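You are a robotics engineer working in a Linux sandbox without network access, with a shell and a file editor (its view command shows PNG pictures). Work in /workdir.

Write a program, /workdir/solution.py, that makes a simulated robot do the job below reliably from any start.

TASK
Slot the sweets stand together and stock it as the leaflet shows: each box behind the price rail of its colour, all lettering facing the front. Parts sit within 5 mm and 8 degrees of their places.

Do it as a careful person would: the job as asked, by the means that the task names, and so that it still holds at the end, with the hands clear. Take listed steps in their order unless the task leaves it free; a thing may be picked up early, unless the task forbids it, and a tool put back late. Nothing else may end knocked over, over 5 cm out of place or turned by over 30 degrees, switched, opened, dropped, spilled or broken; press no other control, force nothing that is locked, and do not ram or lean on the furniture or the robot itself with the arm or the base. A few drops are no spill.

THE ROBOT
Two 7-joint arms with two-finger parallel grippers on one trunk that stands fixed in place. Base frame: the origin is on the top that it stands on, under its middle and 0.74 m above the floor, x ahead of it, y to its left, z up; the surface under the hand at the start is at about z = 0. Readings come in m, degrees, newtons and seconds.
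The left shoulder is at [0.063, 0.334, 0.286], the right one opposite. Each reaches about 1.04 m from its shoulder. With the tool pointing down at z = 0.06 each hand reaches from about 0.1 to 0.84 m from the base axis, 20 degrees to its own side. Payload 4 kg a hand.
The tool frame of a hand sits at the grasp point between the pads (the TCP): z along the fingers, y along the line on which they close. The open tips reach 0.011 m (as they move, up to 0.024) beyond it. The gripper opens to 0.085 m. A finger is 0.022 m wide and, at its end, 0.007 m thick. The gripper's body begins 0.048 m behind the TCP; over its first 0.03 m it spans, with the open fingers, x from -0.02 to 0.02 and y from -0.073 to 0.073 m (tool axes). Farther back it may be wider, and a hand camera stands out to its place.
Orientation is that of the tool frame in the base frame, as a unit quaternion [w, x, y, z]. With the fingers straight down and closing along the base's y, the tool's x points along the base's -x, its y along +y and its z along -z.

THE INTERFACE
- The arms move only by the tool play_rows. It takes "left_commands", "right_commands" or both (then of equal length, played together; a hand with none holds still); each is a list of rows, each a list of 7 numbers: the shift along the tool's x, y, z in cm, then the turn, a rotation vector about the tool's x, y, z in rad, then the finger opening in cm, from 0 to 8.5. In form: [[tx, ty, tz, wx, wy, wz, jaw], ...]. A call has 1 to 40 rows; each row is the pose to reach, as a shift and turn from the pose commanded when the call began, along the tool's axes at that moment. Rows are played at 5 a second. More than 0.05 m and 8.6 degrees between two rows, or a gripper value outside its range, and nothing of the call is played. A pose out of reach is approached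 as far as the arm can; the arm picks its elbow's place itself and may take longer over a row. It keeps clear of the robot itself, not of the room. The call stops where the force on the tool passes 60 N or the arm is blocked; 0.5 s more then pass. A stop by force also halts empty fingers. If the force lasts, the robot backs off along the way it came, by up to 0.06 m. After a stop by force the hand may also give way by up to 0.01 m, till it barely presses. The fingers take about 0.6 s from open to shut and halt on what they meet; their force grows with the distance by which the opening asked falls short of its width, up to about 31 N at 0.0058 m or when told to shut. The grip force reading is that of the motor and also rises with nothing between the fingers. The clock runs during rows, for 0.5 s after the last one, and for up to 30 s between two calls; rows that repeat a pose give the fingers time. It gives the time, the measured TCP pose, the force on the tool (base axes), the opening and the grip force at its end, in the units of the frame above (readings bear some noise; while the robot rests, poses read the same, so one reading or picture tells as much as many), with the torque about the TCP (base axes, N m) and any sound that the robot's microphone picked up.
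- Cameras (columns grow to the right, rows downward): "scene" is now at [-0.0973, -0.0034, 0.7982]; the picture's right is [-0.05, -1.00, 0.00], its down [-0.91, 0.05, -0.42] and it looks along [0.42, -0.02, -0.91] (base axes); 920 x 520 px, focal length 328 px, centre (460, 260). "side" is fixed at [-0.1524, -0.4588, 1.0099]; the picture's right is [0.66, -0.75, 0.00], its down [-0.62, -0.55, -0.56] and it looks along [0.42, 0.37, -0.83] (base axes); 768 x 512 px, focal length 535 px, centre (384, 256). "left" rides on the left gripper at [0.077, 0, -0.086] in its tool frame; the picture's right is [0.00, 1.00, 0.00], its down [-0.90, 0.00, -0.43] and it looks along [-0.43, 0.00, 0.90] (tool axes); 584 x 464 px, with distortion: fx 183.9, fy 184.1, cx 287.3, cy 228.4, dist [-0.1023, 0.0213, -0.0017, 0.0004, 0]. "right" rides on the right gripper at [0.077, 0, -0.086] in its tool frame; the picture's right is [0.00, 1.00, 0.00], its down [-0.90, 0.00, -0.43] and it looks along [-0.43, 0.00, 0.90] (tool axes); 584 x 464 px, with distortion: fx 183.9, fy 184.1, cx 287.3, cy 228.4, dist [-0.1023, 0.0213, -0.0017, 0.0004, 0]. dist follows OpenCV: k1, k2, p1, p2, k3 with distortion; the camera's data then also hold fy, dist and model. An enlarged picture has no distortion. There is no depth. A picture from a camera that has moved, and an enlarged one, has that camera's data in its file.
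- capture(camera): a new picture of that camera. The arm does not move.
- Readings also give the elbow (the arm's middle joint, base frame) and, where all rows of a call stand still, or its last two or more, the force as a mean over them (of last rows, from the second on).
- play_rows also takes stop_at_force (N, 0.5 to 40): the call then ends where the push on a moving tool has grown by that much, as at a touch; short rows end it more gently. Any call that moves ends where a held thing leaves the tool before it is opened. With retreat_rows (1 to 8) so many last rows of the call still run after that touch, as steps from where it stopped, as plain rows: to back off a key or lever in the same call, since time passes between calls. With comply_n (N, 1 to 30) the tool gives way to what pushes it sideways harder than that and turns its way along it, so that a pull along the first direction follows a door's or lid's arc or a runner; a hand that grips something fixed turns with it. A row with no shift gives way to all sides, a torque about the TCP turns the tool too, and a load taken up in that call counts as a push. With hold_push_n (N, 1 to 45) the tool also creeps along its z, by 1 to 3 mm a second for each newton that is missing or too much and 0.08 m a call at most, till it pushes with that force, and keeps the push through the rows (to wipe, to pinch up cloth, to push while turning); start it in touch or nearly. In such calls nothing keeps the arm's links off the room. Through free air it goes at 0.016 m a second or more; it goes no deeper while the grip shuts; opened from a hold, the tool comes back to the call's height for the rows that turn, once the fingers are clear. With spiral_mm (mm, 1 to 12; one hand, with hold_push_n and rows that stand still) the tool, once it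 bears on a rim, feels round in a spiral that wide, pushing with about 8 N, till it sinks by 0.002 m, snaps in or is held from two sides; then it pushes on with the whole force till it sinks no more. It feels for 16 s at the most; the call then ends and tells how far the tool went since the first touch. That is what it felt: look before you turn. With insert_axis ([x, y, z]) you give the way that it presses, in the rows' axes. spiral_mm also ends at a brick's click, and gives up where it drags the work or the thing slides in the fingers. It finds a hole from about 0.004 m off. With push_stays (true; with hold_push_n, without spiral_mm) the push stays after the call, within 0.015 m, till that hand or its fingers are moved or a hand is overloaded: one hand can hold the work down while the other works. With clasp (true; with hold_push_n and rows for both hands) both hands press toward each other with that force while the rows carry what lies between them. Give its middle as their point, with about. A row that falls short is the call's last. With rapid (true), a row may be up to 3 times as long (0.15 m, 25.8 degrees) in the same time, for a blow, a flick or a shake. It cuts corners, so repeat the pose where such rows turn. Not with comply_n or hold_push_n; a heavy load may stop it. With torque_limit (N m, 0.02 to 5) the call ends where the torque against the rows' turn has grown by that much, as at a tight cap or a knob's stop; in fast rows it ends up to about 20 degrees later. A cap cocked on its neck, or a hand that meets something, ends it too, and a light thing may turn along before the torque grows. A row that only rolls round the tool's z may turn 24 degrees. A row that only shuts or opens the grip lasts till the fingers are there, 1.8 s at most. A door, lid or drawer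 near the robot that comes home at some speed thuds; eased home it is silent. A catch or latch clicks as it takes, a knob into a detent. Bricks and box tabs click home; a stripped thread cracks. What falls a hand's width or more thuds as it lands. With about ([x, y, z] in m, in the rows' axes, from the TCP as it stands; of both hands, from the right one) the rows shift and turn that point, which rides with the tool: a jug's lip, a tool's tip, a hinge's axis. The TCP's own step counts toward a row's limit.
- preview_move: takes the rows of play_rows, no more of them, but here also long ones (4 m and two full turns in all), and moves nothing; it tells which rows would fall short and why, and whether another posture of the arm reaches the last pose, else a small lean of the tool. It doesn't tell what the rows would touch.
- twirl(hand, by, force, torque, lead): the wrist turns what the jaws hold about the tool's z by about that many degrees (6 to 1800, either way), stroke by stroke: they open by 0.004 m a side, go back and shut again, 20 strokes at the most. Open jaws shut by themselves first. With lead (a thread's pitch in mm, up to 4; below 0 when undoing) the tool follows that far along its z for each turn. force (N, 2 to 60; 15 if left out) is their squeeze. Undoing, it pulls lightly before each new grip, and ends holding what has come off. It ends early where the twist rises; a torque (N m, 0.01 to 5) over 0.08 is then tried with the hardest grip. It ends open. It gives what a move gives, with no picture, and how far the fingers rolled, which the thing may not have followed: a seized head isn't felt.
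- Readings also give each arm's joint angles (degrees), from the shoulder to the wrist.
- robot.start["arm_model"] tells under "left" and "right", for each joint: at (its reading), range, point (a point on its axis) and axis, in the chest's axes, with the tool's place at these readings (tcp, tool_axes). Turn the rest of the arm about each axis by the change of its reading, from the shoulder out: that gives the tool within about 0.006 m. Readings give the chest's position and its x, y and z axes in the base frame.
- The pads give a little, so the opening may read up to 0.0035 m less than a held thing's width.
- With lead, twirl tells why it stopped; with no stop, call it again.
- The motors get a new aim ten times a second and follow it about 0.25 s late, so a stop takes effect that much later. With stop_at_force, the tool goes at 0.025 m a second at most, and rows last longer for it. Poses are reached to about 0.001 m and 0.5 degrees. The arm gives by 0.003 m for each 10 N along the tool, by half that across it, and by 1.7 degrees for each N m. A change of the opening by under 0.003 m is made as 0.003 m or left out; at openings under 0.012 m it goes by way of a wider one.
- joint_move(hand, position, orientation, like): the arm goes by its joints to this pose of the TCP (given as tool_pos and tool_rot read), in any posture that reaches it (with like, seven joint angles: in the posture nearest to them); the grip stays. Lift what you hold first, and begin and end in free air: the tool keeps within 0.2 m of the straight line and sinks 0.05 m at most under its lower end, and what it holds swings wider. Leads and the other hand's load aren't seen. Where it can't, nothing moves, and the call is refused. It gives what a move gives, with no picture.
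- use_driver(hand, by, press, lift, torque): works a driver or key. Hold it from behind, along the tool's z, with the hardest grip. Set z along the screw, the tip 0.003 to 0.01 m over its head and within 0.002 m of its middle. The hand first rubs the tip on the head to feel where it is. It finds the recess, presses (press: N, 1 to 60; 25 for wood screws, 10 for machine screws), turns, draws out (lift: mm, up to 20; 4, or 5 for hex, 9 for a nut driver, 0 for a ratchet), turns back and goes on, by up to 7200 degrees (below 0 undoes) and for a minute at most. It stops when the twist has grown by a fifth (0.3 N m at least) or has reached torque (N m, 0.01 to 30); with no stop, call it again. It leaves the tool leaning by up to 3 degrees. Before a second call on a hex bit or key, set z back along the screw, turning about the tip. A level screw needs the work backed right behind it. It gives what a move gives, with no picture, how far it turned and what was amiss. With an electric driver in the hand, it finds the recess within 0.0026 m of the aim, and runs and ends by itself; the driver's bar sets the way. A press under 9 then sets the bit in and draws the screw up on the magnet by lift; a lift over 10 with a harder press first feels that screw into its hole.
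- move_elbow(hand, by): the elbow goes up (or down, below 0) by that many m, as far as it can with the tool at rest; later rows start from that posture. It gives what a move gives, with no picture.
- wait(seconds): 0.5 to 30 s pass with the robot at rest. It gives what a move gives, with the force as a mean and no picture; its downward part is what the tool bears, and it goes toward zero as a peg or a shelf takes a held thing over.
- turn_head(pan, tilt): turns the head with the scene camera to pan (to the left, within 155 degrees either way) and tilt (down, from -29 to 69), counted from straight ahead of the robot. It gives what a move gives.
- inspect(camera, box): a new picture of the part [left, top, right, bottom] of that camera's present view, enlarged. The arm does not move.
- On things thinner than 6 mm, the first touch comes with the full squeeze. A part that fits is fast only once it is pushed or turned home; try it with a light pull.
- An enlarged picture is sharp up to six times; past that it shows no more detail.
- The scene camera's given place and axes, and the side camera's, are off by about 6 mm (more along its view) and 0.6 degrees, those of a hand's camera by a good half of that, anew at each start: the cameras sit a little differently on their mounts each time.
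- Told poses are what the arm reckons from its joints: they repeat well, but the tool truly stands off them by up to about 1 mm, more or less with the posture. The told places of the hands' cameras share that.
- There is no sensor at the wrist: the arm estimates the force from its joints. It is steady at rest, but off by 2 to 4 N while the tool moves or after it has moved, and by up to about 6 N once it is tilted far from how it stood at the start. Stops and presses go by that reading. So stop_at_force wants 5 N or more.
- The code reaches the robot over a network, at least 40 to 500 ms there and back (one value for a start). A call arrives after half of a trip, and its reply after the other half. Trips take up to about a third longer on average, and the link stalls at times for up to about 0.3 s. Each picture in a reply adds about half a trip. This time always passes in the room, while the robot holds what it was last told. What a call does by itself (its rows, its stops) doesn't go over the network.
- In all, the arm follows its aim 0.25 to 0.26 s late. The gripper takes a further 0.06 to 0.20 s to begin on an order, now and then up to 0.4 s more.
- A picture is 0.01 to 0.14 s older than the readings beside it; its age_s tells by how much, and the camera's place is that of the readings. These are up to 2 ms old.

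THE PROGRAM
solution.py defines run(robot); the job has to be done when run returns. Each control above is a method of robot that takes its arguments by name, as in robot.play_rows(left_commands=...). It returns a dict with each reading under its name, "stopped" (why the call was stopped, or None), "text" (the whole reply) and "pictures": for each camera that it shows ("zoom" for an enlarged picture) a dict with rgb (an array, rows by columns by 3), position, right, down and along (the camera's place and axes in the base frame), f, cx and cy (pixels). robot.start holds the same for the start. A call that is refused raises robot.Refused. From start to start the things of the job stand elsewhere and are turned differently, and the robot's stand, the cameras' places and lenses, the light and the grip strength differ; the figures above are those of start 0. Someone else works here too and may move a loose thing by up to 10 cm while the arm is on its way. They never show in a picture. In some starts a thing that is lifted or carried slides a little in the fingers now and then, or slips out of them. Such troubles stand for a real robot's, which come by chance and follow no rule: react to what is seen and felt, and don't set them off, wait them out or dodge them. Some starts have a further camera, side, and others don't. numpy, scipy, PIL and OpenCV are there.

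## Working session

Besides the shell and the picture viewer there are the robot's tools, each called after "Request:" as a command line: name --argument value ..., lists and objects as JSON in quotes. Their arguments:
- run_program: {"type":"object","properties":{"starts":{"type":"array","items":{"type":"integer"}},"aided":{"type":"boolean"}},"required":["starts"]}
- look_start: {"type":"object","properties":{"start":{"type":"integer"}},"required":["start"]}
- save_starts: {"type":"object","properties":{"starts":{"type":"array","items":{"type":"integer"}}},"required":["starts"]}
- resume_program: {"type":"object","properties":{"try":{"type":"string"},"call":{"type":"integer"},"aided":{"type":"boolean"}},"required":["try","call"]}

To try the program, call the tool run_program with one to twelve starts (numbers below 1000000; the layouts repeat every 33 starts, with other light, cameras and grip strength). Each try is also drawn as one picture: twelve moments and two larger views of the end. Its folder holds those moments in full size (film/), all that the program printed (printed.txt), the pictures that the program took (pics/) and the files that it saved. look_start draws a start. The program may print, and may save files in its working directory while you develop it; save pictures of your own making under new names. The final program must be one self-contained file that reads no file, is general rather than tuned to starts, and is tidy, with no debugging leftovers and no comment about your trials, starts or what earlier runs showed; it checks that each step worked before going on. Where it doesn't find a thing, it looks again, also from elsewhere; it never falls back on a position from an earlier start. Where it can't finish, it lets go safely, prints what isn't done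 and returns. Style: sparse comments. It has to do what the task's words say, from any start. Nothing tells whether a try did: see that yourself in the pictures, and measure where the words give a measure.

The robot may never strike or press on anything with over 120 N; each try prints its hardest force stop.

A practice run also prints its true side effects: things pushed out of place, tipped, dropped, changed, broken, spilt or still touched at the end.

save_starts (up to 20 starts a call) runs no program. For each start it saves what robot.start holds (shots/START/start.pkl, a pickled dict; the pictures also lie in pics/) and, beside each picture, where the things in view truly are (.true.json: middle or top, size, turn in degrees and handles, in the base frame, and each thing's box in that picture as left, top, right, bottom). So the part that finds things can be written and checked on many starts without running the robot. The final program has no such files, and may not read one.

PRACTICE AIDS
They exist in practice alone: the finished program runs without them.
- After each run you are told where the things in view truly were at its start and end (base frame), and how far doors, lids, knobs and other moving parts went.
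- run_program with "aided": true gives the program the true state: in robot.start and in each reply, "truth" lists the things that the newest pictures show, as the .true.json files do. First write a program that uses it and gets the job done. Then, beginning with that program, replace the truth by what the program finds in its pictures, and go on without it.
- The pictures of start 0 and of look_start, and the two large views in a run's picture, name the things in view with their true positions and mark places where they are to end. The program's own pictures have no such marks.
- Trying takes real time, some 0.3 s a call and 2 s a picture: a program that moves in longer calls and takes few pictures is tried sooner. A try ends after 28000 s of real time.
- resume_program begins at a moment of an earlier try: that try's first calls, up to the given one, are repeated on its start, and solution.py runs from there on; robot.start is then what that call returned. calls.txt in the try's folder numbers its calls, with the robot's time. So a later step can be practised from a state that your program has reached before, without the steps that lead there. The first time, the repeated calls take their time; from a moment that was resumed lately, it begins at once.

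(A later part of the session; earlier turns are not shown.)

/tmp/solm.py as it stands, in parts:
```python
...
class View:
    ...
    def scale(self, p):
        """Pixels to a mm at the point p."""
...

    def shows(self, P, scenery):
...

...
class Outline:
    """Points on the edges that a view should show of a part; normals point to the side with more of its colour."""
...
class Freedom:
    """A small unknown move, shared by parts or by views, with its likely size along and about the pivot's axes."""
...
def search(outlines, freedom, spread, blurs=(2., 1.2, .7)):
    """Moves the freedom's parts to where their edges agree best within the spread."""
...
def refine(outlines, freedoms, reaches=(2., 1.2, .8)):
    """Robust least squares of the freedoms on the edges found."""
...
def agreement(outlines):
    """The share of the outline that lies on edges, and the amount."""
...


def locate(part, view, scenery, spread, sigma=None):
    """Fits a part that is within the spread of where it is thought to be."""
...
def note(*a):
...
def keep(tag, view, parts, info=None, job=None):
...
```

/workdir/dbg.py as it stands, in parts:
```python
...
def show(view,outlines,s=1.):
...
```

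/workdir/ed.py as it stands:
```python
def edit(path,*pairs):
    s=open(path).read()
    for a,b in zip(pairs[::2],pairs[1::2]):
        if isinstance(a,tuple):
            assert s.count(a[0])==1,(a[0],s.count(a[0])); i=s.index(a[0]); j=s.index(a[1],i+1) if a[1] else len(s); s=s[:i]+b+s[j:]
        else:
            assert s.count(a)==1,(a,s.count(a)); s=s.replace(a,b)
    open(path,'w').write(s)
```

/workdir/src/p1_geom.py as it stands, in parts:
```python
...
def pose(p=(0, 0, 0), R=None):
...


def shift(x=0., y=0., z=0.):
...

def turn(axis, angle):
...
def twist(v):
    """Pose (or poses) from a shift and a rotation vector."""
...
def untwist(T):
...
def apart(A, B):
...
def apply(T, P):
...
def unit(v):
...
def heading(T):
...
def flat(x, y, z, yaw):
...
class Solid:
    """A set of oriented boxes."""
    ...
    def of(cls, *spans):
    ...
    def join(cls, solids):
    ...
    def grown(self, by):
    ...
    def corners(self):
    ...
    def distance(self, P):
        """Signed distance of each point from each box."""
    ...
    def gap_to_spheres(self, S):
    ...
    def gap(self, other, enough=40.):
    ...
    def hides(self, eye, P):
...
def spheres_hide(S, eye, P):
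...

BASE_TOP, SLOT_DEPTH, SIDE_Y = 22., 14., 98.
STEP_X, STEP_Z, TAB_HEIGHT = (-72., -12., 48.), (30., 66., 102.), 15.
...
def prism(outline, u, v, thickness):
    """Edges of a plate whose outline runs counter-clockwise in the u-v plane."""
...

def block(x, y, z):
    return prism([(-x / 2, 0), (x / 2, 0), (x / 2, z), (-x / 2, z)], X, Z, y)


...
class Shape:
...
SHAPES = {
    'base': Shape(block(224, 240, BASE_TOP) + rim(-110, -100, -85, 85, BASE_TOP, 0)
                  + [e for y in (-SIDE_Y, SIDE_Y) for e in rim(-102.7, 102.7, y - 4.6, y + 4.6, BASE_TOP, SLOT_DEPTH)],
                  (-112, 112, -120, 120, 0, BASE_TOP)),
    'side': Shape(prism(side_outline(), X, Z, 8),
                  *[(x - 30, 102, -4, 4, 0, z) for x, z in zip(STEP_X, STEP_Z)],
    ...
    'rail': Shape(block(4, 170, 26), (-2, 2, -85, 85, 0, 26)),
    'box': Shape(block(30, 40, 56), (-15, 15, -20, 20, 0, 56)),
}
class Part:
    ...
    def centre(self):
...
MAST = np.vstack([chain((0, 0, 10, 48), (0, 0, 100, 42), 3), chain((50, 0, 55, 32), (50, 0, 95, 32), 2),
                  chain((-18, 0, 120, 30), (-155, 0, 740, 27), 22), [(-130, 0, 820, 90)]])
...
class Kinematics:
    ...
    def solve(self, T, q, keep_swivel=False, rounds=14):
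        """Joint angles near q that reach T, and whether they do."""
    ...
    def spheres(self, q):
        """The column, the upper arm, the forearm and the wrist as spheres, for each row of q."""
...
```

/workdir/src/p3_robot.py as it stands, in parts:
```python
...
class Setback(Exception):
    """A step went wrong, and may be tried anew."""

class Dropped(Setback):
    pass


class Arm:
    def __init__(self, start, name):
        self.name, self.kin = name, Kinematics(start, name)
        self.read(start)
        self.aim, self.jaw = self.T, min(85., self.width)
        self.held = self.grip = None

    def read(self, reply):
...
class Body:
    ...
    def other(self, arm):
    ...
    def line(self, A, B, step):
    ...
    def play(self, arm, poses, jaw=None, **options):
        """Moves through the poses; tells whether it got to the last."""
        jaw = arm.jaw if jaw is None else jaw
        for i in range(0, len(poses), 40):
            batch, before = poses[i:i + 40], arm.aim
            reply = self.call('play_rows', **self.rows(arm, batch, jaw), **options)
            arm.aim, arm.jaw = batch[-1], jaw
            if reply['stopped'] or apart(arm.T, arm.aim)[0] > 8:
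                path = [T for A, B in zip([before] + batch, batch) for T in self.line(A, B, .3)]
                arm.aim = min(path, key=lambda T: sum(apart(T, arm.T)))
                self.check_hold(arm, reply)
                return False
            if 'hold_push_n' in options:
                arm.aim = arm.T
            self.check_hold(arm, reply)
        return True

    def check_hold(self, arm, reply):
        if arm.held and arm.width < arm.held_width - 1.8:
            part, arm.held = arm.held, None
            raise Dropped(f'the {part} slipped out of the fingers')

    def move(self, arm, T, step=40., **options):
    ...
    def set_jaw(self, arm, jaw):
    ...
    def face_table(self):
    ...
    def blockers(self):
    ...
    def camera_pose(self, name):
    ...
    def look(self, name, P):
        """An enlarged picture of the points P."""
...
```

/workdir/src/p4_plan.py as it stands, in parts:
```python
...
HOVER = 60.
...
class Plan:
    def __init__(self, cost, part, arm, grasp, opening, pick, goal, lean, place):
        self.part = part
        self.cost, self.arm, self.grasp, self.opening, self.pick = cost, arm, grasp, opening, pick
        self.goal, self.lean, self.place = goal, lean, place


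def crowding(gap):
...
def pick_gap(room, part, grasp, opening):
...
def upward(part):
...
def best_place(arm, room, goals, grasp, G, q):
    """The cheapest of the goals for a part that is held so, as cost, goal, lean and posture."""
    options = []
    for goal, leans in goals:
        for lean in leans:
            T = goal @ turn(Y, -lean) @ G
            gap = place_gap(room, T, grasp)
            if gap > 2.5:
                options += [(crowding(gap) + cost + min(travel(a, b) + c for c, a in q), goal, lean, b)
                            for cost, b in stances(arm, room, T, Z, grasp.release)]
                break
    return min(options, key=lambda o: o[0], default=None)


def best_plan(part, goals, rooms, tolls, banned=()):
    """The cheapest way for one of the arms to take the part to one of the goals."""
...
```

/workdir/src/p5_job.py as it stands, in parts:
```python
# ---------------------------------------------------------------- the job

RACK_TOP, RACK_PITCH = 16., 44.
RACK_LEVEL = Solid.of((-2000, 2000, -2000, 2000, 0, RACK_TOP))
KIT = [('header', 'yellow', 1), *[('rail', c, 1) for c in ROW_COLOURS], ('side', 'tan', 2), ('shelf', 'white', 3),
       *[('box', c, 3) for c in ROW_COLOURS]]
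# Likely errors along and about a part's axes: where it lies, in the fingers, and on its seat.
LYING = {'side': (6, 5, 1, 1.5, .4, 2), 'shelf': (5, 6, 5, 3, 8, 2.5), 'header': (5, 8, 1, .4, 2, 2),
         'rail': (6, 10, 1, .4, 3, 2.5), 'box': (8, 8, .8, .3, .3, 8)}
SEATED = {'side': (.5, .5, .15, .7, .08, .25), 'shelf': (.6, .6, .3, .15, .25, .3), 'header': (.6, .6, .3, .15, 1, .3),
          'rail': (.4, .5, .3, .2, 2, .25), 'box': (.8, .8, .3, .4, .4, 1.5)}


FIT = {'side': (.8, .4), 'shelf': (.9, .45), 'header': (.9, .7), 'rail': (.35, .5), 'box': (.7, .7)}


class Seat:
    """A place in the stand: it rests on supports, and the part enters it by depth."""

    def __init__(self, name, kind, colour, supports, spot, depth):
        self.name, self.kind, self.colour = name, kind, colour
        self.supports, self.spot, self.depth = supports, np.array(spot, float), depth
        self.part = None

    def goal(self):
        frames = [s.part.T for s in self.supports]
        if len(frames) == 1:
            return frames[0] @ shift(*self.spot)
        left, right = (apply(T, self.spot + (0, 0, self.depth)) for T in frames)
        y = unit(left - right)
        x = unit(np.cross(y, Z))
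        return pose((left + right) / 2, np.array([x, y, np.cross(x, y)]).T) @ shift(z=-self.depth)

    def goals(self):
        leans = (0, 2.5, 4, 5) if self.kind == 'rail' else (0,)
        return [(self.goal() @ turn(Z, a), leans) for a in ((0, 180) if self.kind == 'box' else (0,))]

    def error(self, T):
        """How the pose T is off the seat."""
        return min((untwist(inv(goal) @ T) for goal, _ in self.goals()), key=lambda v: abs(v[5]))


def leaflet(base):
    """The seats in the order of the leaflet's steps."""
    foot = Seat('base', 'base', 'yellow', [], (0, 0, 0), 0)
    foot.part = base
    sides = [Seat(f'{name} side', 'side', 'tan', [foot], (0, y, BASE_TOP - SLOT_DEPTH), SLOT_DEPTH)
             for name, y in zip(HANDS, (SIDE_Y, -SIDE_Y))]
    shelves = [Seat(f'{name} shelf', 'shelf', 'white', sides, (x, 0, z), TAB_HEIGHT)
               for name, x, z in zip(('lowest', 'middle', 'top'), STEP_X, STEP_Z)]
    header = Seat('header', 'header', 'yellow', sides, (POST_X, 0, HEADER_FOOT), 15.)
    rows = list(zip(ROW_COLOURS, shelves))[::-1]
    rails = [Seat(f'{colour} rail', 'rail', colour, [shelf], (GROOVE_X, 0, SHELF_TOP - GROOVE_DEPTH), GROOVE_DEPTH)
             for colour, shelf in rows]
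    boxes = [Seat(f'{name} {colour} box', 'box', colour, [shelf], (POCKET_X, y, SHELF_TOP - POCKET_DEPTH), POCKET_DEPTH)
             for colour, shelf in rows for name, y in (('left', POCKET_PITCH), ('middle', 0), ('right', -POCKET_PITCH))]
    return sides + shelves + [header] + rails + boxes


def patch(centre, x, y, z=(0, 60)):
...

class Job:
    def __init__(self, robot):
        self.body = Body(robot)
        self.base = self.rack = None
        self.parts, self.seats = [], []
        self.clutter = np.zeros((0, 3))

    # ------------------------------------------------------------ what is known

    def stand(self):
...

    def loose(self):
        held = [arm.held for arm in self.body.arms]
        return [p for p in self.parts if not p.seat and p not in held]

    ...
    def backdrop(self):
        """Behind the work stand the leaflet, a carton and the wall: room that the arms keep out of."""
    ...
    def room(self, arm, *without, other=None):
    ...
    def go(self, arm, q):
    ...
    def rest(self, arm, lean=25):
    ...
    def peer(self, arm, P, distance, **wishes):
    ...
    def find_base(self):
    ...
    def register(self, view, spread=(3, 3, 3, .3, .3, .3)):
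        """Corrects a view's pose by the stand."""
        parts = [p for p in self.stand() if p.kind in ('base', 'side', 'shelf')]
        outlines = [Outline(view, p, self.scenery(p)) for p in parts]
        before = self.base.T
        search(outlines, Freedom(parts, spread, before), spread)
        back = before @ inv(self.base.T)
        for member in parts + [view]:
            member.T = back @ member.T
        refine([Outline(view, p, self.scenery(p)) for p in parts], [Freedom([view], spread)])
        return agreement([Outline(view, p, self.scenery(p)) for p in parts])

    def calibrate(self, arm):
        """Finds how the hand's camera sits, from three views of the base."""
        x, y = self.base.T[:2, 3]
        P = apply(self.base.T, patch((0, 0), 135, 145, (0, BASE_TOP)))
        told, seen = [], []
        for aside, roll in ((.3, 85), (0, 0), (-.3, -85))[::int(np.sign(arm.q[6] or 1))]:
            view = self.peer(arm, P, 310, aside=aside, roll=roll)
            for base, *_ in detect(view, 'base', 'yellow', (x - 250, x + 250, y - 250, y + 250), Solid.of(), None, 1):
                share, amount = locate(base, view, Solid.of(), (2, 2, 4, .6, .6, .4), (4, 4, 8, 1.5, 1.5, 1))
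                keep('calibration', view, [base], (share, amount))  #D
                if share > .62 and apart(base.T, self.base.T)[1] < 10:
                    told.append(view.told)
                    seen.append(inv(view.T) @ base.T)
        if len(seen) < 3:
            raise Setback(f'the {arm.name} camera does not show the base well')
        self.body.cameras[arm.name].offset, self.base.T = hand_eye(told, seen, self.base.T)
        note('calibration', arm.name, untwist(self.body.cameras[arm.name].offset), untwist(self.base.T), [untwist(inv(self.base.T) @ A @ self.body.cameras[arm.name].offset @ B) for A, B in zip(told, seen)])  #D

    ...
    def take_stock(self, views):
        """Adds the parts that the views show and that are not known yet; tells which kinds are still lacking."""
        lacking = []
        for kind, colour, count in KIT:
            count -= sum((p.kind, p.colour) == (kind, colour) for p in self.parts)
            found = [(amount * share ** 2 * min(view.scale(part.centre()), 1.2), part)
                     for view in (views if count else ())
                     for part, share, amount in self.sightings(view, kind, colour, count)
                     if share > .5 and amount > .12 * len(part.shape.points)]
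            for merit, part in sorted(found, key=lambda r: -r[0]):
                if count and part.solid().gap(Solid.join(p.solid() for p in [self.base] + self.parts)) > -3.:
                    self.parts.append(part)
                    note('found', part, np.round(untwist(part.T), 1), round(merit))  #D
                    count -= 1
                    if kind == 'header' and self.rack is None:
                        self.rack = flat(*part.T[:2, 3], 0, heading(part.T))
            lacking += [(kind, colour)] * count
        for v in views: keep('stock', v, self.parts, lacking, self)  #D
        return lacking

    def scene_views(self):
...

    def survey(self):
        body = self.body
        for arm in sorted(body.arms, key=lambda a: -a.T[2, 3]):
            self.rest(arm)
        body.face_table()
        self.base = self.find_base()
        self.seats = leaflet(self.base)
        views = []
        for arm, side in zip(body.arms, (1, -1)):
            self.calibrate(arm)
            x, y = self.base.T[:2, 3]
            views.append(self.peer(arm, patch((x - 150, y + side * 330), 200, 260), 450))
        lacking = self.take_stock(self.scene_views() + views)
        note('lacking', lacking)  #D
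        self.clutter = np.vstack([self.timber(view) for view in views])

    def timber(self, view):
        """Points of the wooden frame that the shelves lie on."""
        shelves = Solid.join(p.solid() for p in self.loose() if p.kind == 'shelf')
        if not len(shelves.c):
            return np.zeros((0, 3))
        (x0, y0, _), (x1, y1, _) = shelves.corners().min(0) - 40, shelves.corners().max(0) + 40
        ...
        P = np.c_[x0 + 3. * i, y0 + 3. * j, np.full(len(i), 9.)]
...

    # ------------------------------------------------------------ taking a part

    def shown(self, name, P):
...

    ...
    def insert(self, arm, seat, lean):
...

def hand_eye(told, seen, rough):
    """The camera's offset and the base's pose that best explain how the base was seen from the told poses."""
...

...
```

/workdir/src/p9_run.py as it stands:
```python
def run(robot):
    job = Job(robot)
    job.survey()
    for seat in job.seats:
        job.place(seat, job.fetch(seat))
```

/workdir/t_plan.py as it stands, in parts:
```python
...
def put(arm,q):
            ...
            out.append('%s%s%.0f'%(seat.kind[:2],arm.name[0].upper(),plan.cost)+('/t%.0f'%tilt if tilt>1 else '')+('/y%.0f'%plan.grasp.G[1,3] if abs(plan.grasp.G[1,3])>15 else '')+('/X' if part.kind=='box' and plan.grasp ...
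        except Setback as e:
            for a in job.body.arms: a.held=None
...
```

View /workdir/m.png

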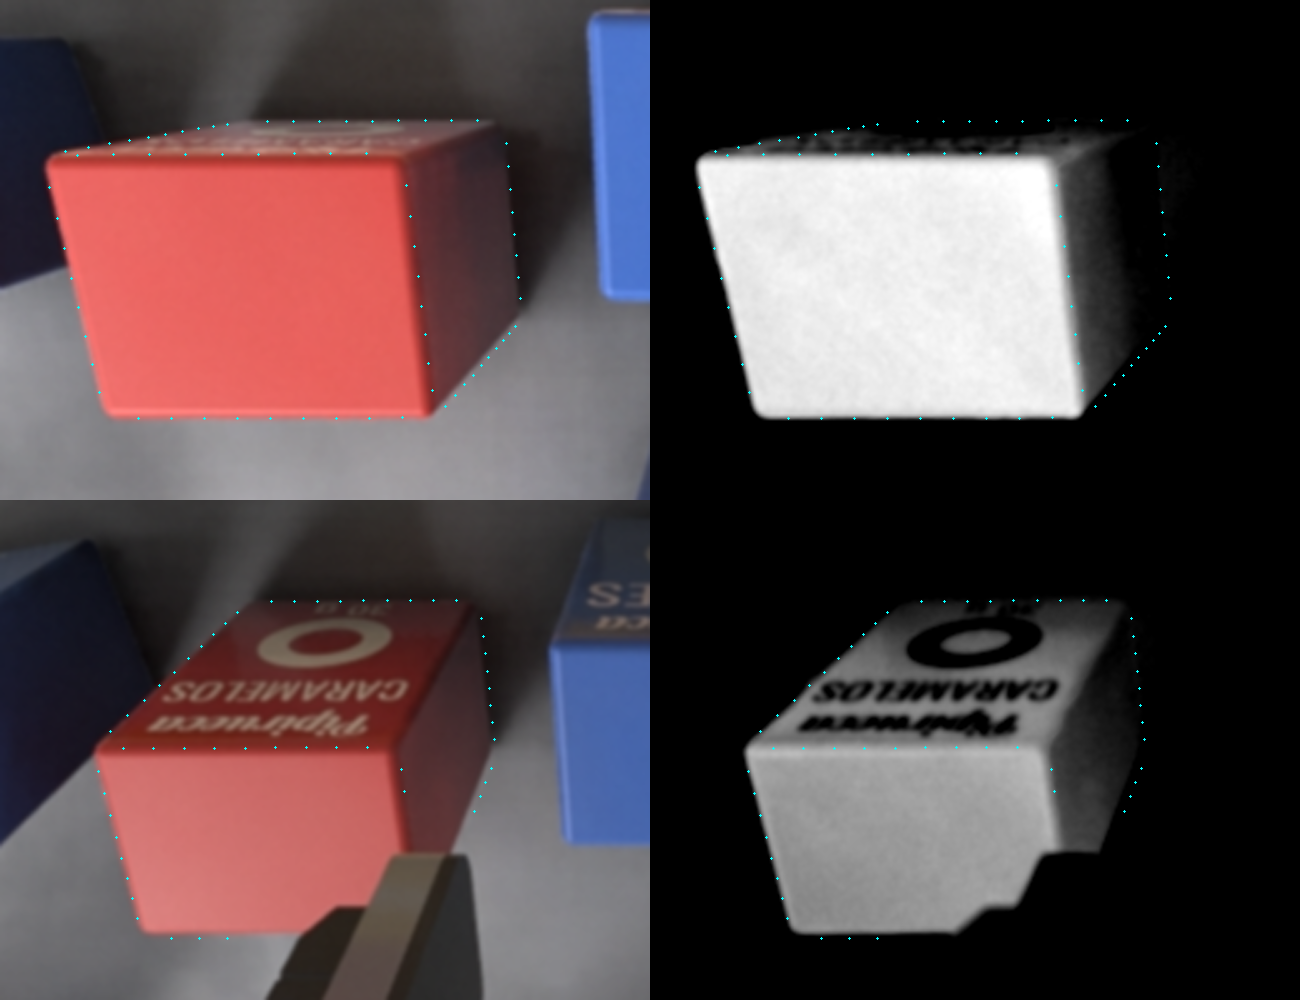

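```bash
cd /workdir && python3 - <<'E'
from ed import edit
edit('src/p1_geom.py',"BASE_TOP, SLOT_DEPTH, SIDE_Y = 22., 14., 98.","BASE_TOP, SLOT_DEPTH, SIDE_Y = 22., 12., 98.",
"def block(x, y, z):\n    return prism([(-x / 2, 0), (x / 2, 0), (x / 2, z), (-x / 2, z)], X, Z, y)",
"def block(x, y, z, rounded=0.):\n    x, z = x / 2 - rounded, z - rounded\n    return prism([(-x, rounded), (x, rounded), (x, z), (-x, z)], X, Z, y - 2 * rounded)",
"Shape(block(30, 40, 56),","Shape(block(30, 40, 56, .45),")
edit('src/p3_robot.py',("            if reply['stopped'] or apart(arm.T, arm.aim)[0] > 8:","    def check_hold"),
'''            short = reply['stopped'] or apart(arm.T, arm.aim)[0] > 8
            if short:
                path = [T for A, B in zip([before] + batch, batch) for T in self.line(A, B, .3)]
                arm.aim = min(path, key=lambda T: sum(apart(T, arm.T)))
            off, turned = apart(arm.T, arm.aim)
            if (off > 1.8 or turned > 1) and norm(arm.force) < 8:
                note('    resync', untwist(inv(arm.aim) @ arm.T))  #D
                arm.aim = arm.T
            self.check_hold(arm, reply)
            if short:
                return False
        return True

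''',
'''            part, arm.held = arm.held, None
            raise Dropped(f'the {part} slipped out of the fingers')''','''            part, arm.held = arm.held, None
            raise Dropped(arm, part)''',
'''class Dropped(Setback):
    pass
''','''class Dropped(Setback):
    def __init__(self, arm, part):
        super().__init__(f'the {part} slipped out of the {arm.name} hand')
        self.arm, self.part = arm, part
''')
edit('src/p4_plan.py',
"                options += [(crowding(gap) + cost + min(","                blind = 6 * (T[0, 0] > .3)\n                options += [(crowding(gap) + blind + cost + min(",
"        self.part = part\n        self.cost,","        self.part, self.final = part, True\n        self.cost,")
s=open('src/p5_job.py').read()
head=s[:s.index("    # ------------------------------------------------------------ taking a part")]
tail=s[s.index("def hand_eye("):]
open('src/p5_job.py','w').write(head.rstrip()+'\n')
edit('src/p5_job.py',("SEATED = {","class Seat:"),
'''PLAY = {'side': (.5, .4, 0, 1, 0, .15), 'shelf': (.5, .8, 0, 0, 0, .25), 'header': (.6, .8, 0, 0, 1.5, .3),
        'rail': (.4, .5, 0, 0, 3, .25), 'box': (.8, .8, 0, 0, 0, 1.5)}
FIRM = ('base', 'side', 'shelf')


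'''+tail+'\n\n',
("    def error(self, T):","def leaflet("),
'''    def nearest(self, T):
        return min((goal for goal, _ in self.goals()), key=lambda goal: apart(goal, T)[1])

    def error(self, T):
        return untwist(inv(self.nearest(T)) @ T)

    def spare(self):
        """By how much two supports stand too far apart."""
        if len(self.supports) == 1:
            return 0.
        left, right = (apply(s.part.T, self.spot + (0, 0, self.depth)) for s in self.supports)
        return norm(left - right) - 2 * SIDE_Y


''',
"class Job:\n","class Bench:\n    \"\"\"What is known of the things on the table, and the means to get about and to look for them.\"\"\"\n\n",
"        self.clutter = np.zeros((0, 3))\n\n","        self.clutter = np.zeros((0, 3))\n        self.vacated = []\n\n",
"    def loose(self):","""    def firm(self):
        return [p for p in self.stand() if p.kind in FIRM]

    def level(self):
        \"\"\"Sets right what cannot change: the base lies flat and each part rests on its supports.\"\"\"
        fix = flat(*self.base.T[:2, 3], 0, heading(self.base.T)) @ inv(self.base.T)
        errors = {seat: seat.error(seat.part.T) for seat in self.seats if seat.part}
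        for part in self.stand():
            part.T = fix @ part.T
        for seat, error in errors.items():
            seat.part.T = seat.nearest(seat.part.T) @ twist(error * np.greater(PLAY[seat.kind], 0))

    def outlines(self, views, parts):
        return [Outline(view, part, self.scenery(part)) for view in views for part in parts]

    def loose(self):""",
("        parts = [p for p in self.stand() if p.kind in ('base', 'side', 'shelf')]","    def calibrate"),
'''        parts, before = self.firm(), self.base.T
        search(self.outlines([view], parts), Freedom(parts, spread, before), spread)
        back = before @ inv(self.base.T)
        for member in parts + [view]:
            member.T = back @ member.T
        refine(self.outlines([view], parts), [Freedom([view], spread)])
        return agreement(self.outlines([view], parts))

''',
("    def survey(self):","    def timber("),
'''    def overview(self, dx, dy, size=230):
        x, y = self.base.T[:2, 3] + (dx, dy)
        arms = sorted(self.body.arms, key=lambda arm: norm(arm.kin.points[1][:2] - (x, y)))
        for arm in arms:
            try:
                return [self.peer(arm, patch((x, y), size, size), 1.9 * size)]
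            except Setback:
                continue
        return []

    def hunt(self):
        """Looks from place after place for the parts that are lacking."""
        for spot in (None, (-150, 330), (-150, -330), (-230, 0), (-340, 440), (-340, -440), (60, 330), (60, -330), (190, 0)):
            if not self.review(self.overview(*spot) if spot else self.scene_views()):
                return

    def survey(self):
        body = self.body
        for arm in sorted(body.arms, key=lambda a: -a.T[2, 3]):
            self.rest(arm)
        body.face_table()
        self.base = self.find_base()
        self.seats = leaflet(self.base)
        views = []
        for arm, side in zip(body.arms, (1, -1)):
            self.calibrate(arm)
            x, y = self.base.T[:2, 3]
            views.append(self.peer(arm, patch((x - 150, y + side * 330), 200, 260), 450))
        self.level()
        if self.take_stock(self.scene_views() + views):
            self.hunt()
        self.clutter = np.vstack([self.timber(view) for view in views])

    def track(self, part, view):
        before = part.T
        share, amount = locate(part, view, self.scenery(part), LYING[part.kind])
        note('  track', part, np.round((share, amount), 2), untwist(inv(before) @ part.T))  #D
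        if share < .5:
            part.T = before
        return share >= .5

    def in_view(self, part, view):
        """The share of the part's edge points that the view should show."""
        return len(Outline(view, part, self.scenery(part)).points) / len(part.shape.points)

    def review(self, views, parts=None):
        """Follows loose parts in the views, forgets those that are gone, and looks for what is lacking."""
        for part in self.loose() if parts is None else parts:
            shown = sorted((v for v in views if self.in_view(part, v) > .25), key=lambda v: -v.scale(part.centre()))
            if shown and not any(self.track(part, view) for view in shown):
                self.parts.remove(part)
        return self.take_stock(views)

''',
"        for v in views: keep('stock', v, self.parts, lacking, self)  #D\n","        for v in views * (len(self.parts) != had or bool(lacking)): keep('stock', v, self.parts, lacking, self)  #D\n",
"        lacking = []\n        for kind, colour, count in KIT:","        lacking = []\n        had = len(self.parts)  #D\n        for kind, colour, count in KIT:",
)
open('src/p6_job.py','w').write('''# ---------------------------------------------------------------- the job

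# For each long part: the axis along which it lies, and how far from the middle its two ends enter.
ENDS = {'side': (X, 102.), 'rail': (Y, 85.), 'shelf': (Y, SIDE_Y), 'header': (Y, SIDE_Y), 'box': (Y, 20.)}
LEAD = 7.
DITHER = (0, 0, .8, -.8, 0, 1.5, -1.5, 0)


class Job(Bench):

    # ------------------------------------------------------------ choosing what to do

    def cheapest(self, parts, goals, banned=(), leans=(25, 55)):
        arms = self.body.arms
        tolls = {arm: 3. * (self.body.other(arm).T[2, 3] < 500) for arm in arms}
        for lean in leans:
            plans = [best_plan(part, goals, {a: self.room(a, part, other=self.body.other(a).rest(lean)) for a in arms},
                               tolls, banned) for part in parts]
            if any(plans):
                plan = min(filter(None, plans), key=lambda p: p.cost)
                plan.rest = lean
                return plan
        return None

    def free_spots(self, part):
        """Poses on the table where the part would stand well clear of everything."""
        x, y = self.base.T[:2, 3]
        spots = [T for kind, T in self.vacated if kind == part.kind]
        spots += sorted((flat(px, y + dy, 0, 0) for px in np.arange(130, x + 31, 30) for dy in np.arange(-480, 481, 30)),
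                        key=lambda T: norm(T[:2, 3] - (250, 0)))
        others = Solid.join([self.scenery(part), self.backdrop(), Solid.of((x - 135, x + 125, y - 135, y + 135, 0, 200))])
        posts = np.vstack([MAST[:5]] + [arm.kin.spheres(arm.q)[0, :5] for arm in self.body.arms])
        frames = Solid.join(SHAPES[kind].solid.at(T) for kind, T in self.vacated if kind == 'shelf')
        taken = []
        for T in spots:
            solid = part.shape.solid.at(T)
            if solid.gap(others) > 22 and solid.gap_to_spheres(posts) > 60 \\
                    and all(apart(T, other)[0] > 50 for other in taken) \\
                    and (T[2, 3] > 2 or solid.distance(self.clutter).min(initial=99) > 25 and solid.gap(frames) > 10):
                taken.append(T)
                yield T

    def aside(self, part, seat, banned):
        """A plan that sets the part down on the table; with a seat, so that it can be taken from there to that."""
        lying = part.T
        for T in itertools.islice(self.free_spots(part), 8):
            goals = [(T @ turn(Z, a), (0,)) for a in ((0, 180) if T[2, 3] < 2 else (0,))]
            plan = self.cheapest([part], goals, banned)
            if plan:
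                part.T = plan.goal
                onward = seat is None or self.cheapest([part], seat.goals())
                part.T = lying
                if onward:
                    plan.final = False
                    return plan
        return None

    def plan(self, seat, banned):
        way = SHAPES[seat.kind].solid.at([shift(z=h) @ seat.goal() for h in (0, 15, 30)])
        parts = [p for p in self.loose() if (p.kind, p.colour) == (seat.kind, seat.colour)]
        blocking = [p for p in self.loose() if p.solid().gap(way) < 1]
        if not parts:
            raise Setback(f'no {seat.colour} {seat.kind} is in sight')
        if blocking:
            parts = blocking[:1]
        fitting = [p for p in parts if (p.kind, p.colour) == (seat.kind, seat.colour)]
        plan = self.cheapest(fitting, seat.goals(), banned)
        if plan:
            return plan
        neighbours = [p for p in self.loose() if p not in parts and p.solid().gap(Solid.join(q.solid() for q in parts)) < 38]
        for part in parts + neighbours:
            plan = part.kind in ('box', 'shelf') and self.aside(part, seat if part in fitting else None, banned)
            if plan:
                return plan
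        raise Setback(f'there is no way to bring a {seat.colour} {seat.kind} to its place')

    # ------------------------------------------------------------ taking a part

    def shown(self, name, P):
        """Those of the points that the robot doesn't hide from the camera."""
        hands, arms = self.body.blockers()
        eye = self.body.camera_pose(name)[:3, 3]
        seen = ~(hands.hides(eye, P) | spheres_hide(arms, eye, P))
        return P[seen] if seen.sum() > 3 else P

    def examine(self, arm, part, spot):
        """Measures a part under the hand, and its neighbours; tells whether it is still there."""
        body = self.body
        near = [p for p in self.loose() if p is not part and p.solid().gap(part.solid(), 70.) < 70]
        view = body.look(arm.name, self.shown(arm.name, np.vstack([apply(part.T, part.shape.points), patch(spot, 70, 70)])))
        found = self.track(part, view)
        gone = [p for p in near if self.in_view(p, view) > .25 and not self.track(p, view)]
        keep('pick', view, [part] + near, None, self)  #D
        if not found:
            self.parts.remove(part)
        if gone or not found:
            if self.review([body.look(arm.name, patch(spot, 220, 220))], gone):
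                self.hunt()
                return False
        return found

    def fetch(self, seat):
        body, banned = self.body, set()
        for _ in range(8):
            plan = self.plan(seat, banned)
            arm, part, grasp = plan.arm, plan.part, plan.grasp
            note('plan', seat.name, arm.name, 'cost %.1f' % plan.cost, 'at', np.round(untwist(part.T)), 'G', np.round(grasp.G[:3, 3]), np.round(grasp.G[:3, 2], 2), np.round(grasp.G[:3, 0], 1), plan.opening, plan.lean, plan.rest, '' if plan.final else 'ASIDE %s' % untwist(plan.goal))  #D
            self.rest(body.other(arm), plan.rest)
            body.set_jaw(arm, plan.opening)
            self.go(arm, plan.pick)
            expected = part.T
            if not self.examine(arm, part, (part.T @ grasp.G)[:3, 3]):
                continue
            moved, turned = apart(expected, part.T)
            if moved > 20 or turned > 15 or pick_gap(self.room(arm, part), part, grasp, plan.opening) < 1.5:
                continue
            if not body.reaches(arm, part.T @ grasp.G):
                note('  out of reach')  #D
                banned.add((arm, grasp))
                continue
            self.take(arm, part, grasp)
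            return plan
        raise Setback(f'there is no hold on a {seat.colour} {seat.kind}')

    def grip(self, arm, part, grasp):
        self.body.set_jaw(arm, grasp.width - 3.2 if part.kind == 'box' else 0)
        return -2.5 < arm.width - grasp.width < 2

    def take(self, arm, part, grasp):
        body, T, up, opening = self.body, part.T @ grasp.G, upward(part), arm.jaw
        body.move(arm, pose(48 * up) @ T)
        for _ in range(2):
            if body.move(arm, T, 5., stop_at_force=9) or (arm.T - T)[:3, 3] @ up < 3:
                break
        else:
            body.move(arm, pose(HOVER * up) @ T)
            raise Setback(f'the fingers met something on their way to the {part}')
        if not self.grip(arm, part, grasp):
            note('  width', arm.width)  #D
            body.set_jaw(arm, opening)
            body.move(arm, pose(HOVER * up) @ T)
            raise Setback(f'the fingers did not close on the {part}')
        note('  gripped', round(arm.width, 1), arm.force, untwist(inv(T) @ arm.T))  #D
        self.vacated.append((part.kind, part.T))
        arm.held, arm.held_width, arm.grasp = part, arm.width, grasp
        arm.grip = twist(untwist(inv(arm.T) @ T) * (1, 0, 1, 0, 1, 0)) @ inv(grasp.G)
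        body.play(arm, [pose(h * up) @ arm.aim for h in (3, 9, 18, 32, 48, HOVER)])

    def let_go(self, arm):
        """Opens a little first, so that a thin part that is flicked falls back upright."""
        body, grasp, part = self.body, arm.grasp, arm.held
        arm.held = None
        if part.kind == 'side':
            body.play(arm, [arm.aim] * 4, jaw=12.5)
        body.set_jaw(arm, grasp.release)
        body.play(arm, [shift(z=h) @ arm.aim for h in (6, 18, 38, HOVER)])

    def set_down(self, arm, goal, posture):
        T = goal @ inv(arm.grip)
        self.go(arm, arm.kin.solve(shift(z=HOVER) @ T, posture)[0][0])
        self.body.move(arm, shift(z=25) @ T, 20)
        self.body.move(arm, shift(z=-2) @ T, 4, stop_at_force=7)
        part = arm.held
        self.let_go(arm)
        part.T = goal

    # ------------------------------------------------------------ measuring at the stand

    def witness(self, arm, P):
        """A second view of the points, from the head or from the other hand."""
        scenery = self.scenery(arm.held).grown(-1)
        hands, arms = self.body.blockers()

        def worth(name):
            T = self.body.camera_pose(name)
            inside = unit(apply(inv(T), P))[:, 2] > .65
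            return np.mean(inside & ~Solid.join([hands, scenery]).hides(T[:3, 3], P) & ~spheres_hide(arms, T[:3, 3], P))
        for name in sorted(('scene', self.body.other(arm).name), key=worth, reverse=True):
            if worth(name) > .15:
                view = self.body.look(name, np.vstack([P, self.base.solid().corners()]))
                share, amount = self.register(view, (4, 4, 4, .3, .3, .4))
                note('  witness', name, np.round((worth(name), share, amount), 2))  #D
                if share > .45 and amount > 40:
                    return [view]
        return []

    def mend(self, views, part, freedom, spread, enough):
        """Searches for a better pose if the part's outline agrees poorly."""
        share = agreement(self.outlines(views, [part]))[0]
        if share < enough:
            before, v = part.T, freedom.v.copy()
            search(self.outlines(views, [part]), freedom, spread, (1.5, .9, .5))
            better, amount = agreement(self.outlines(views, [part]))
            if better < share + .05 or amount < 12:
                part.T, freedom.v = before, v

    def sight(self, arm, seat, part):
        """Measures the part, held or let go, together with the stand; gives the share of its outline that is found."""
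        self.level()
        own = apply(part.T, part.shape.points)
        around = apply(seat.goal(), part.shape.solid.grown(14).corners())
        near = np.vstack([apply(s.part.T, s.part.shape.points) for s in seat.supports])
        view = self.body.look(arm.name, self.shown(arm.name, np.vstack([own, around, near])))
        firm = [p for p in self.firm() if p is not part]
        whole = Freedom(self.stand() + [part] * (not arm.held and not part.seat), (2, 2, 1.5, .15, .15, .3), self.base.T)
        search(self.outlines([view], firm), whole, (4, 4, 2.5, .2, .2, .6), (1.5, .8))
        refine(self.outlines([view], firm), [whole])
        views = [view]
        if part.kind != 'box':
            hidden = near[~view.shows(near, Solid.of())]
            views += self.witness(arm, hidden if len(seat.supports) == 2 and arm.held and len(hidden) else own)
        freedoms = [whole] + [Freedom([v], (3, 3, 3, .2, .2, .2)) for v in views[1:]]
        for p in firm[1:]:
            freedoms.append(Freedom([p], np.add(PLAY[p.kind], (0, 0, .15, .05, .05, 0))))
            if p.kind == 'side' and len(seat.supports) == 2:
                self.mend(views, p, freedoms[-1], (0, 0, 0, 4.5, 0, 0), .8)
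                freedoms[-1].v[:] = 0
        if arm.held:
            play = Freedom([part], (3, .4, 3, .2, 2.5, .2), arm.T @ shift(z=12))
            self.mend(views, part, play, (4, 1, 5, .4, 3, .4), 1.)
            self.mend(views, part, play, (14, 1, 14, .4, 14, .4), .7)
        else:
            play = Freedom([part], np.add(PLAY[part.kind], (1, 1, 2, 1, 1, .3)))
            self.mend(views, part, play, 2 * play.sigma, .85)
        found = play.v.copy()  #D
        play.v *= .3
        for reaches in ((1.5, 1.), (.7, .5)):
            refine(self.outlines(views, firm + [part]), freedoms + [play], reaches)
        if arm.held:
            arm.grip = inv(arm.T) @ part.T
        note('  sight whole', whole.v, 'play', play.v + .7 * found, 'leans', np.array([p.seat.error(p.T)[3] for p in firm if p.kind == 'side']), 'spare %.1f' % seat.spare(), 'error', seat.error(part.T))  #D
        for v in views: keep('sight', v, firm + [part], (*agreement(self.outlines([v], [part])), *agreement(self.outlines([v], firm))), self)  #D
        return agreement(self.outlines(views, [part]))[0]

    # ------------------------------------------------------------ putting a part in its place

    def align(self, arm, target, point):
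        """Brings a point of the held part over its target by the arm's readings, coming from above each time."""
        for _ in range(3):
            off = apply(target, point) - apply(arm.held.T, point)
            note('    align', off)  #D
            if abs(off[1]) < .45 and abs(off[0]) < .8:
                return
            aim = pose(off * (.8, .8, 0)) @ arm.aim
            self.body.play(arm, [shift(z=h) @ aim for h in (2, 2, 1, 0)])

    def offer(self, arm, seat, lean, dither):
        """Lowers the part into its seat, one end ahead of the other; tells how high it has stayed."""
        body, part = self.body, arm.held
        goal = seat.nearest(part.T)
        axis, half = ENDS[part.kind]
        on_tabs, hand = len(seat.supports) == 2, inv(arm.grip)
        axis = axis * (np.sign(hand[:3, 0 if on_tabs else 3] @ axis) or 1)
        across = np.cross(Z, axis)
        slope = 0 if part.kind == 'box' else np.degrees(LEAD / 2 / half)

        def at(height, slide=0., tilt=0., aside=0.):
            end = pose(half * axis)
            return (goal @ pose(slide * axis + aside * across + height * Z) @ turn(Y, -lean)
                    @ end @ turn(across, tilt) @ inv(end))
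        first, second = (seat.spare() / 2, dither - seat.spare() / 2) if on_tabs else (-2., 1.) if slope else (0., 0.)
        entry = at(seat.depth + 3, first, slope)
        above = shift(z=max(0., (part.T - entry)[2, 3])) @ entry
        body.play(arm, body.line(arm.aim, above @ hand, 20) + body.line(above @ hand, shift(z=3) @ entry @ hand, 15)
                  + [shift(z=h) @ entry @ hand for h in (1.5, 0)])
        if on_tabs:
            self.align(arm, entry, half * axis)
        trim = pose((arm.aim - entry @ hand)[:3, 3] * (on_tabs, on_tabs, 0))
        heights = np.linspace(seat.depth + 2, seat.depth - LEAD / 2, 6 if on_tabs else 13)
        sway = (0 if on_tabs else 1.) * np.exp(.5j * np.pi * np.arange(len(heights)))
        sway[-1] = 0
        body.play(arm, [trim @ at(h, first + s.real * (not slope), slope, s.imag + dither * (not on_tabs)) @ hand
                        for h, s in zip(heights, sway)])
        lag = (arm.T - arm.aim)[2, 3]
        note('    entered', seat.error(part.T), 'lag %.1f' % lag, arm.force)  #D
        if lag > 2 and arm.force[2] > 5:
            return seat.depth
        way = [at(heights[-1], second, slope)] * 2 + [at(heights[-1] - k * .3, second, slope * (1 - k / 5)) for k in range(1, 6)]
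        way = (way if slope else []) + [at(h, 0) for h in np.arange(heights[-1] - 3, 0, -2.)] + [at(-.8)]
        if not body.play(arm, [trim @ T @ hand for T in way], stop_at_force=12) \\
                and 2 < seat.error(part.T)[2] < seat.depth - 5:
            body.move(arm, trim @ at(-.8) @ hand, 1.5, stop_at_force=16)
        note('    pushed', seat.error(part.T), arm.force)  #D
        return seat.error(part.T)[2]

    def straighten(self, arm, seat, part, held_at):
        """Takes a leaning side between the fingers once more."""
        for _ in range(3):
            if abs(seat.error(part.T)[3]) < 1.2:
                return
            self.body.set_jaw(arm, 36)
            self.body.move(arm, shift(z=2) @ held_at, 5, stop_at_force=8)
            self.grip(arm, part, arm.grasp)
            arm.held, arm.grip = part, inv(held_at) @ seat.goal()
            self.let_go(arm)
            part.T = seat.goal()
            self.sight(arm, seat, part)

    def place(self, seat, plan):
        body, arm, part = self.body, plan.arm, plan.part
        hover = plan.goal @ shift(-18 * (part.kind == 'shelf'), 0, HOVER) @ turn(Y, -plan.lean) @ inv(arm.grip)
        self.go(arm, arm.kin.solve(hover, plan.place)[0][0])
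        for dither in DITHER:
            self.sight(arm, seat, part)
            high = self.offer(arm, seat, plan.lean, dither)
            if high < 2.2:
                break
            body.move(arm, shift(z=seat.depth + 16 - seat.error(part.T)[2]) @ arm.aim, 8)
        else:
            raise Setback(f'the {seat.name} does not go in')
        held_at = arm.aim
        self.let_go(arm)
        part.T = seat.nearest(part.T)
        share = self.sight(arm, seat, part)
        if part.kind == 'side':
            self.straighten(arm, seat, part, held_at)
        error = abs(seat.error(part.T))
        note('PLACED', seat.name, seat.error(part.T), round(share, 2))  #D
        if error[:3].max() > 3 or error[3:].max() > 6.5:
            raise Setback(f'the {seat.name} does not sit in its place')
        part.seat, seat.part = seat, part

    # ------------------------------------------------------------ the whole job

    def recover(self, setback):
        if isinstance(setback, Dropped):
            self.parts.remove(setback.part)
            keep('dropped', self.body.look(setback.arm.name, patch(setback.arm.T[:3, 3], 250, 250)), [], untwist(setback.arm.T))  #D
        for arm in self.body.arms:
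            if arm.held:
                kind, T = self.vacated[-1]
                self.set_down(arm, T, arm.q)
        if isinstance(setback, Dropped) or len(self.parts) < len(self.seats):
            self.hunt()

    def fill(self, seat):
        for _ in range(6):
            try:
                plan = self.fetch(seat)
                if plan.final:
                    return self.place(seat, plan)
                self.set_down(plan.arm, plan.goal, plan.place)
            except Setback as setback:
                note('SETBACK', setback)  #D
                self.recover(setback)
        raise Setback(f'the {seat.name} is not in its place')
''')
edit('src/p3_robot.py',"self.held = self.grip = None","self.held = self.grip = self.grasp = self.held_width = None")
edit('src/p4_plan.py',"self.part, self.final = part, True","self.part, self.final, self.rest = part, True, None")
open('src/p9_run.py','w').write('''def run(robot):
    job = Job(robot)
    job.survey()
    for seat in job.seats:
        job.fill(seat)
    for arm in job.body.arms:
        job.rest(arm)
''')
edit('t_plan.py',("    for seat in job.seats:\n        if not","        except Setback"),
'''    todo=list(job.seats)
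    while todo:
        seat=todo.pop(0)
        if not [p for p in job.loose() if (p.kind,p.colour)==(seat.kind,seat.colour)]: continue
        try:
            plan=job.plan(seat,set()); arm,part,lean=plan.arm,plan.part,plan.rest
            o=job.body.other(arm); go(job,o,o.rest(lean),stat)
            arm.width=arm.jaw=plan.opening; go(job,arm,plan.pick,stat); job.vacated.append((part.kind,part.T))
            arm.held,arm.grip=part,inv(plan.grasp.G); arm.width=arm.jaw=plan.grasp.width; put(arm,arm.q)
            go(job,arm,plan.place,stat)
            arm.held=None; part.T=plan.goal
            tilt=np.degrees(np.arccos(-plan.grasp.G[2,2]))
            out.append('%s%s%.0f'%(part.kind[:2],arm.name[0].upper(),plan.cost)+('/t%.0f'%tilt if tilt>1 else '')+('/y%.0f'%plan.grasp.G[1,3] if abs(plan.grasp.G[1,3])>15 else '')+('/X' if part.kind=='box' and plan.grasp.width<35 else '')+('/l' if lean>30 else ''))
            if not plan.final:
                out[-1]+='->%s'%part.T[:2,3].round(); todo.insert(0,seat)
                if len(out)>26: break
                continue
''')
E
python3 build.py dev && (python3 t_plan.py 0 3 5 > a.txt 2>&1 & python3 t_plan.py 9 11 15 > b.txt 2>&1; wait); cat a.txt b.txt
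```

```text
0 cpu 12 travel 167 siR9/t15 siR11/t15 shR2 shR4 shR4/t15 heL7/t15 raL28/t45/y89 raL7/y20 raL15 boL9/t15 boL16/t30 boL1 boL3 boR7 boR1 boL6 FAIL[right red box: there is no way to bring a red box to its place [93. 33.]]
3 cpu 9 travel 227 siR6/t15 siR8/t15 shL5 shL3 shR5 heR2 raR7 raR5 raR11 boL9/t15 boL15/t15 boL2 boL7/t15 boL6/t15->[ 249. -138.] boL18/t30 boL2 boL3 boR21/t30->[ 249. -138.] boL8/t15
5 cpu 10 travel 158 siR6/t15 siR8/t15 shR6 shR3 shR5 heR4/t15 raR13/t15 raR9/t15 raR18/t15 boL6 boL5/t15 boL1 boL9/t15 boL18/t15 boL1 boL5/t15 FAIL[right red box: no free way for the left arm [ 196. -389.]]
9 cpu 10 travel 147 siR5/t15 siR4/t15 shL11 shL9/t15 shL20/t45->[361. 452.] shL4/t15 heL1 raL6 raL4 raL9 boR6/t15 boR4 boR2 boR3 boR9/t15 boR1 boR9/t15 boR12/t15
11 cpu 10 travel 150 siR5/t15 siR5/t15 shR4/y-18 shR4/t15 shR4/t15 heL5 raL7/y20 raL5 raL5 boL6 boR14/X->[193.  40.] boR4 boR1 boL6 boL2 boR4 boR5 boR22/t45
15 cpu 11 travel 166 siR5/t15 siR4/t15 shL10 shL34/t30/y-80->[357. 424.] shL6/t15 shR7/t15 heR4 raL8 raL5 raL5 boR6 boR5 boR1 boR6 boL7 boL1 boL5/t15 boR6
```

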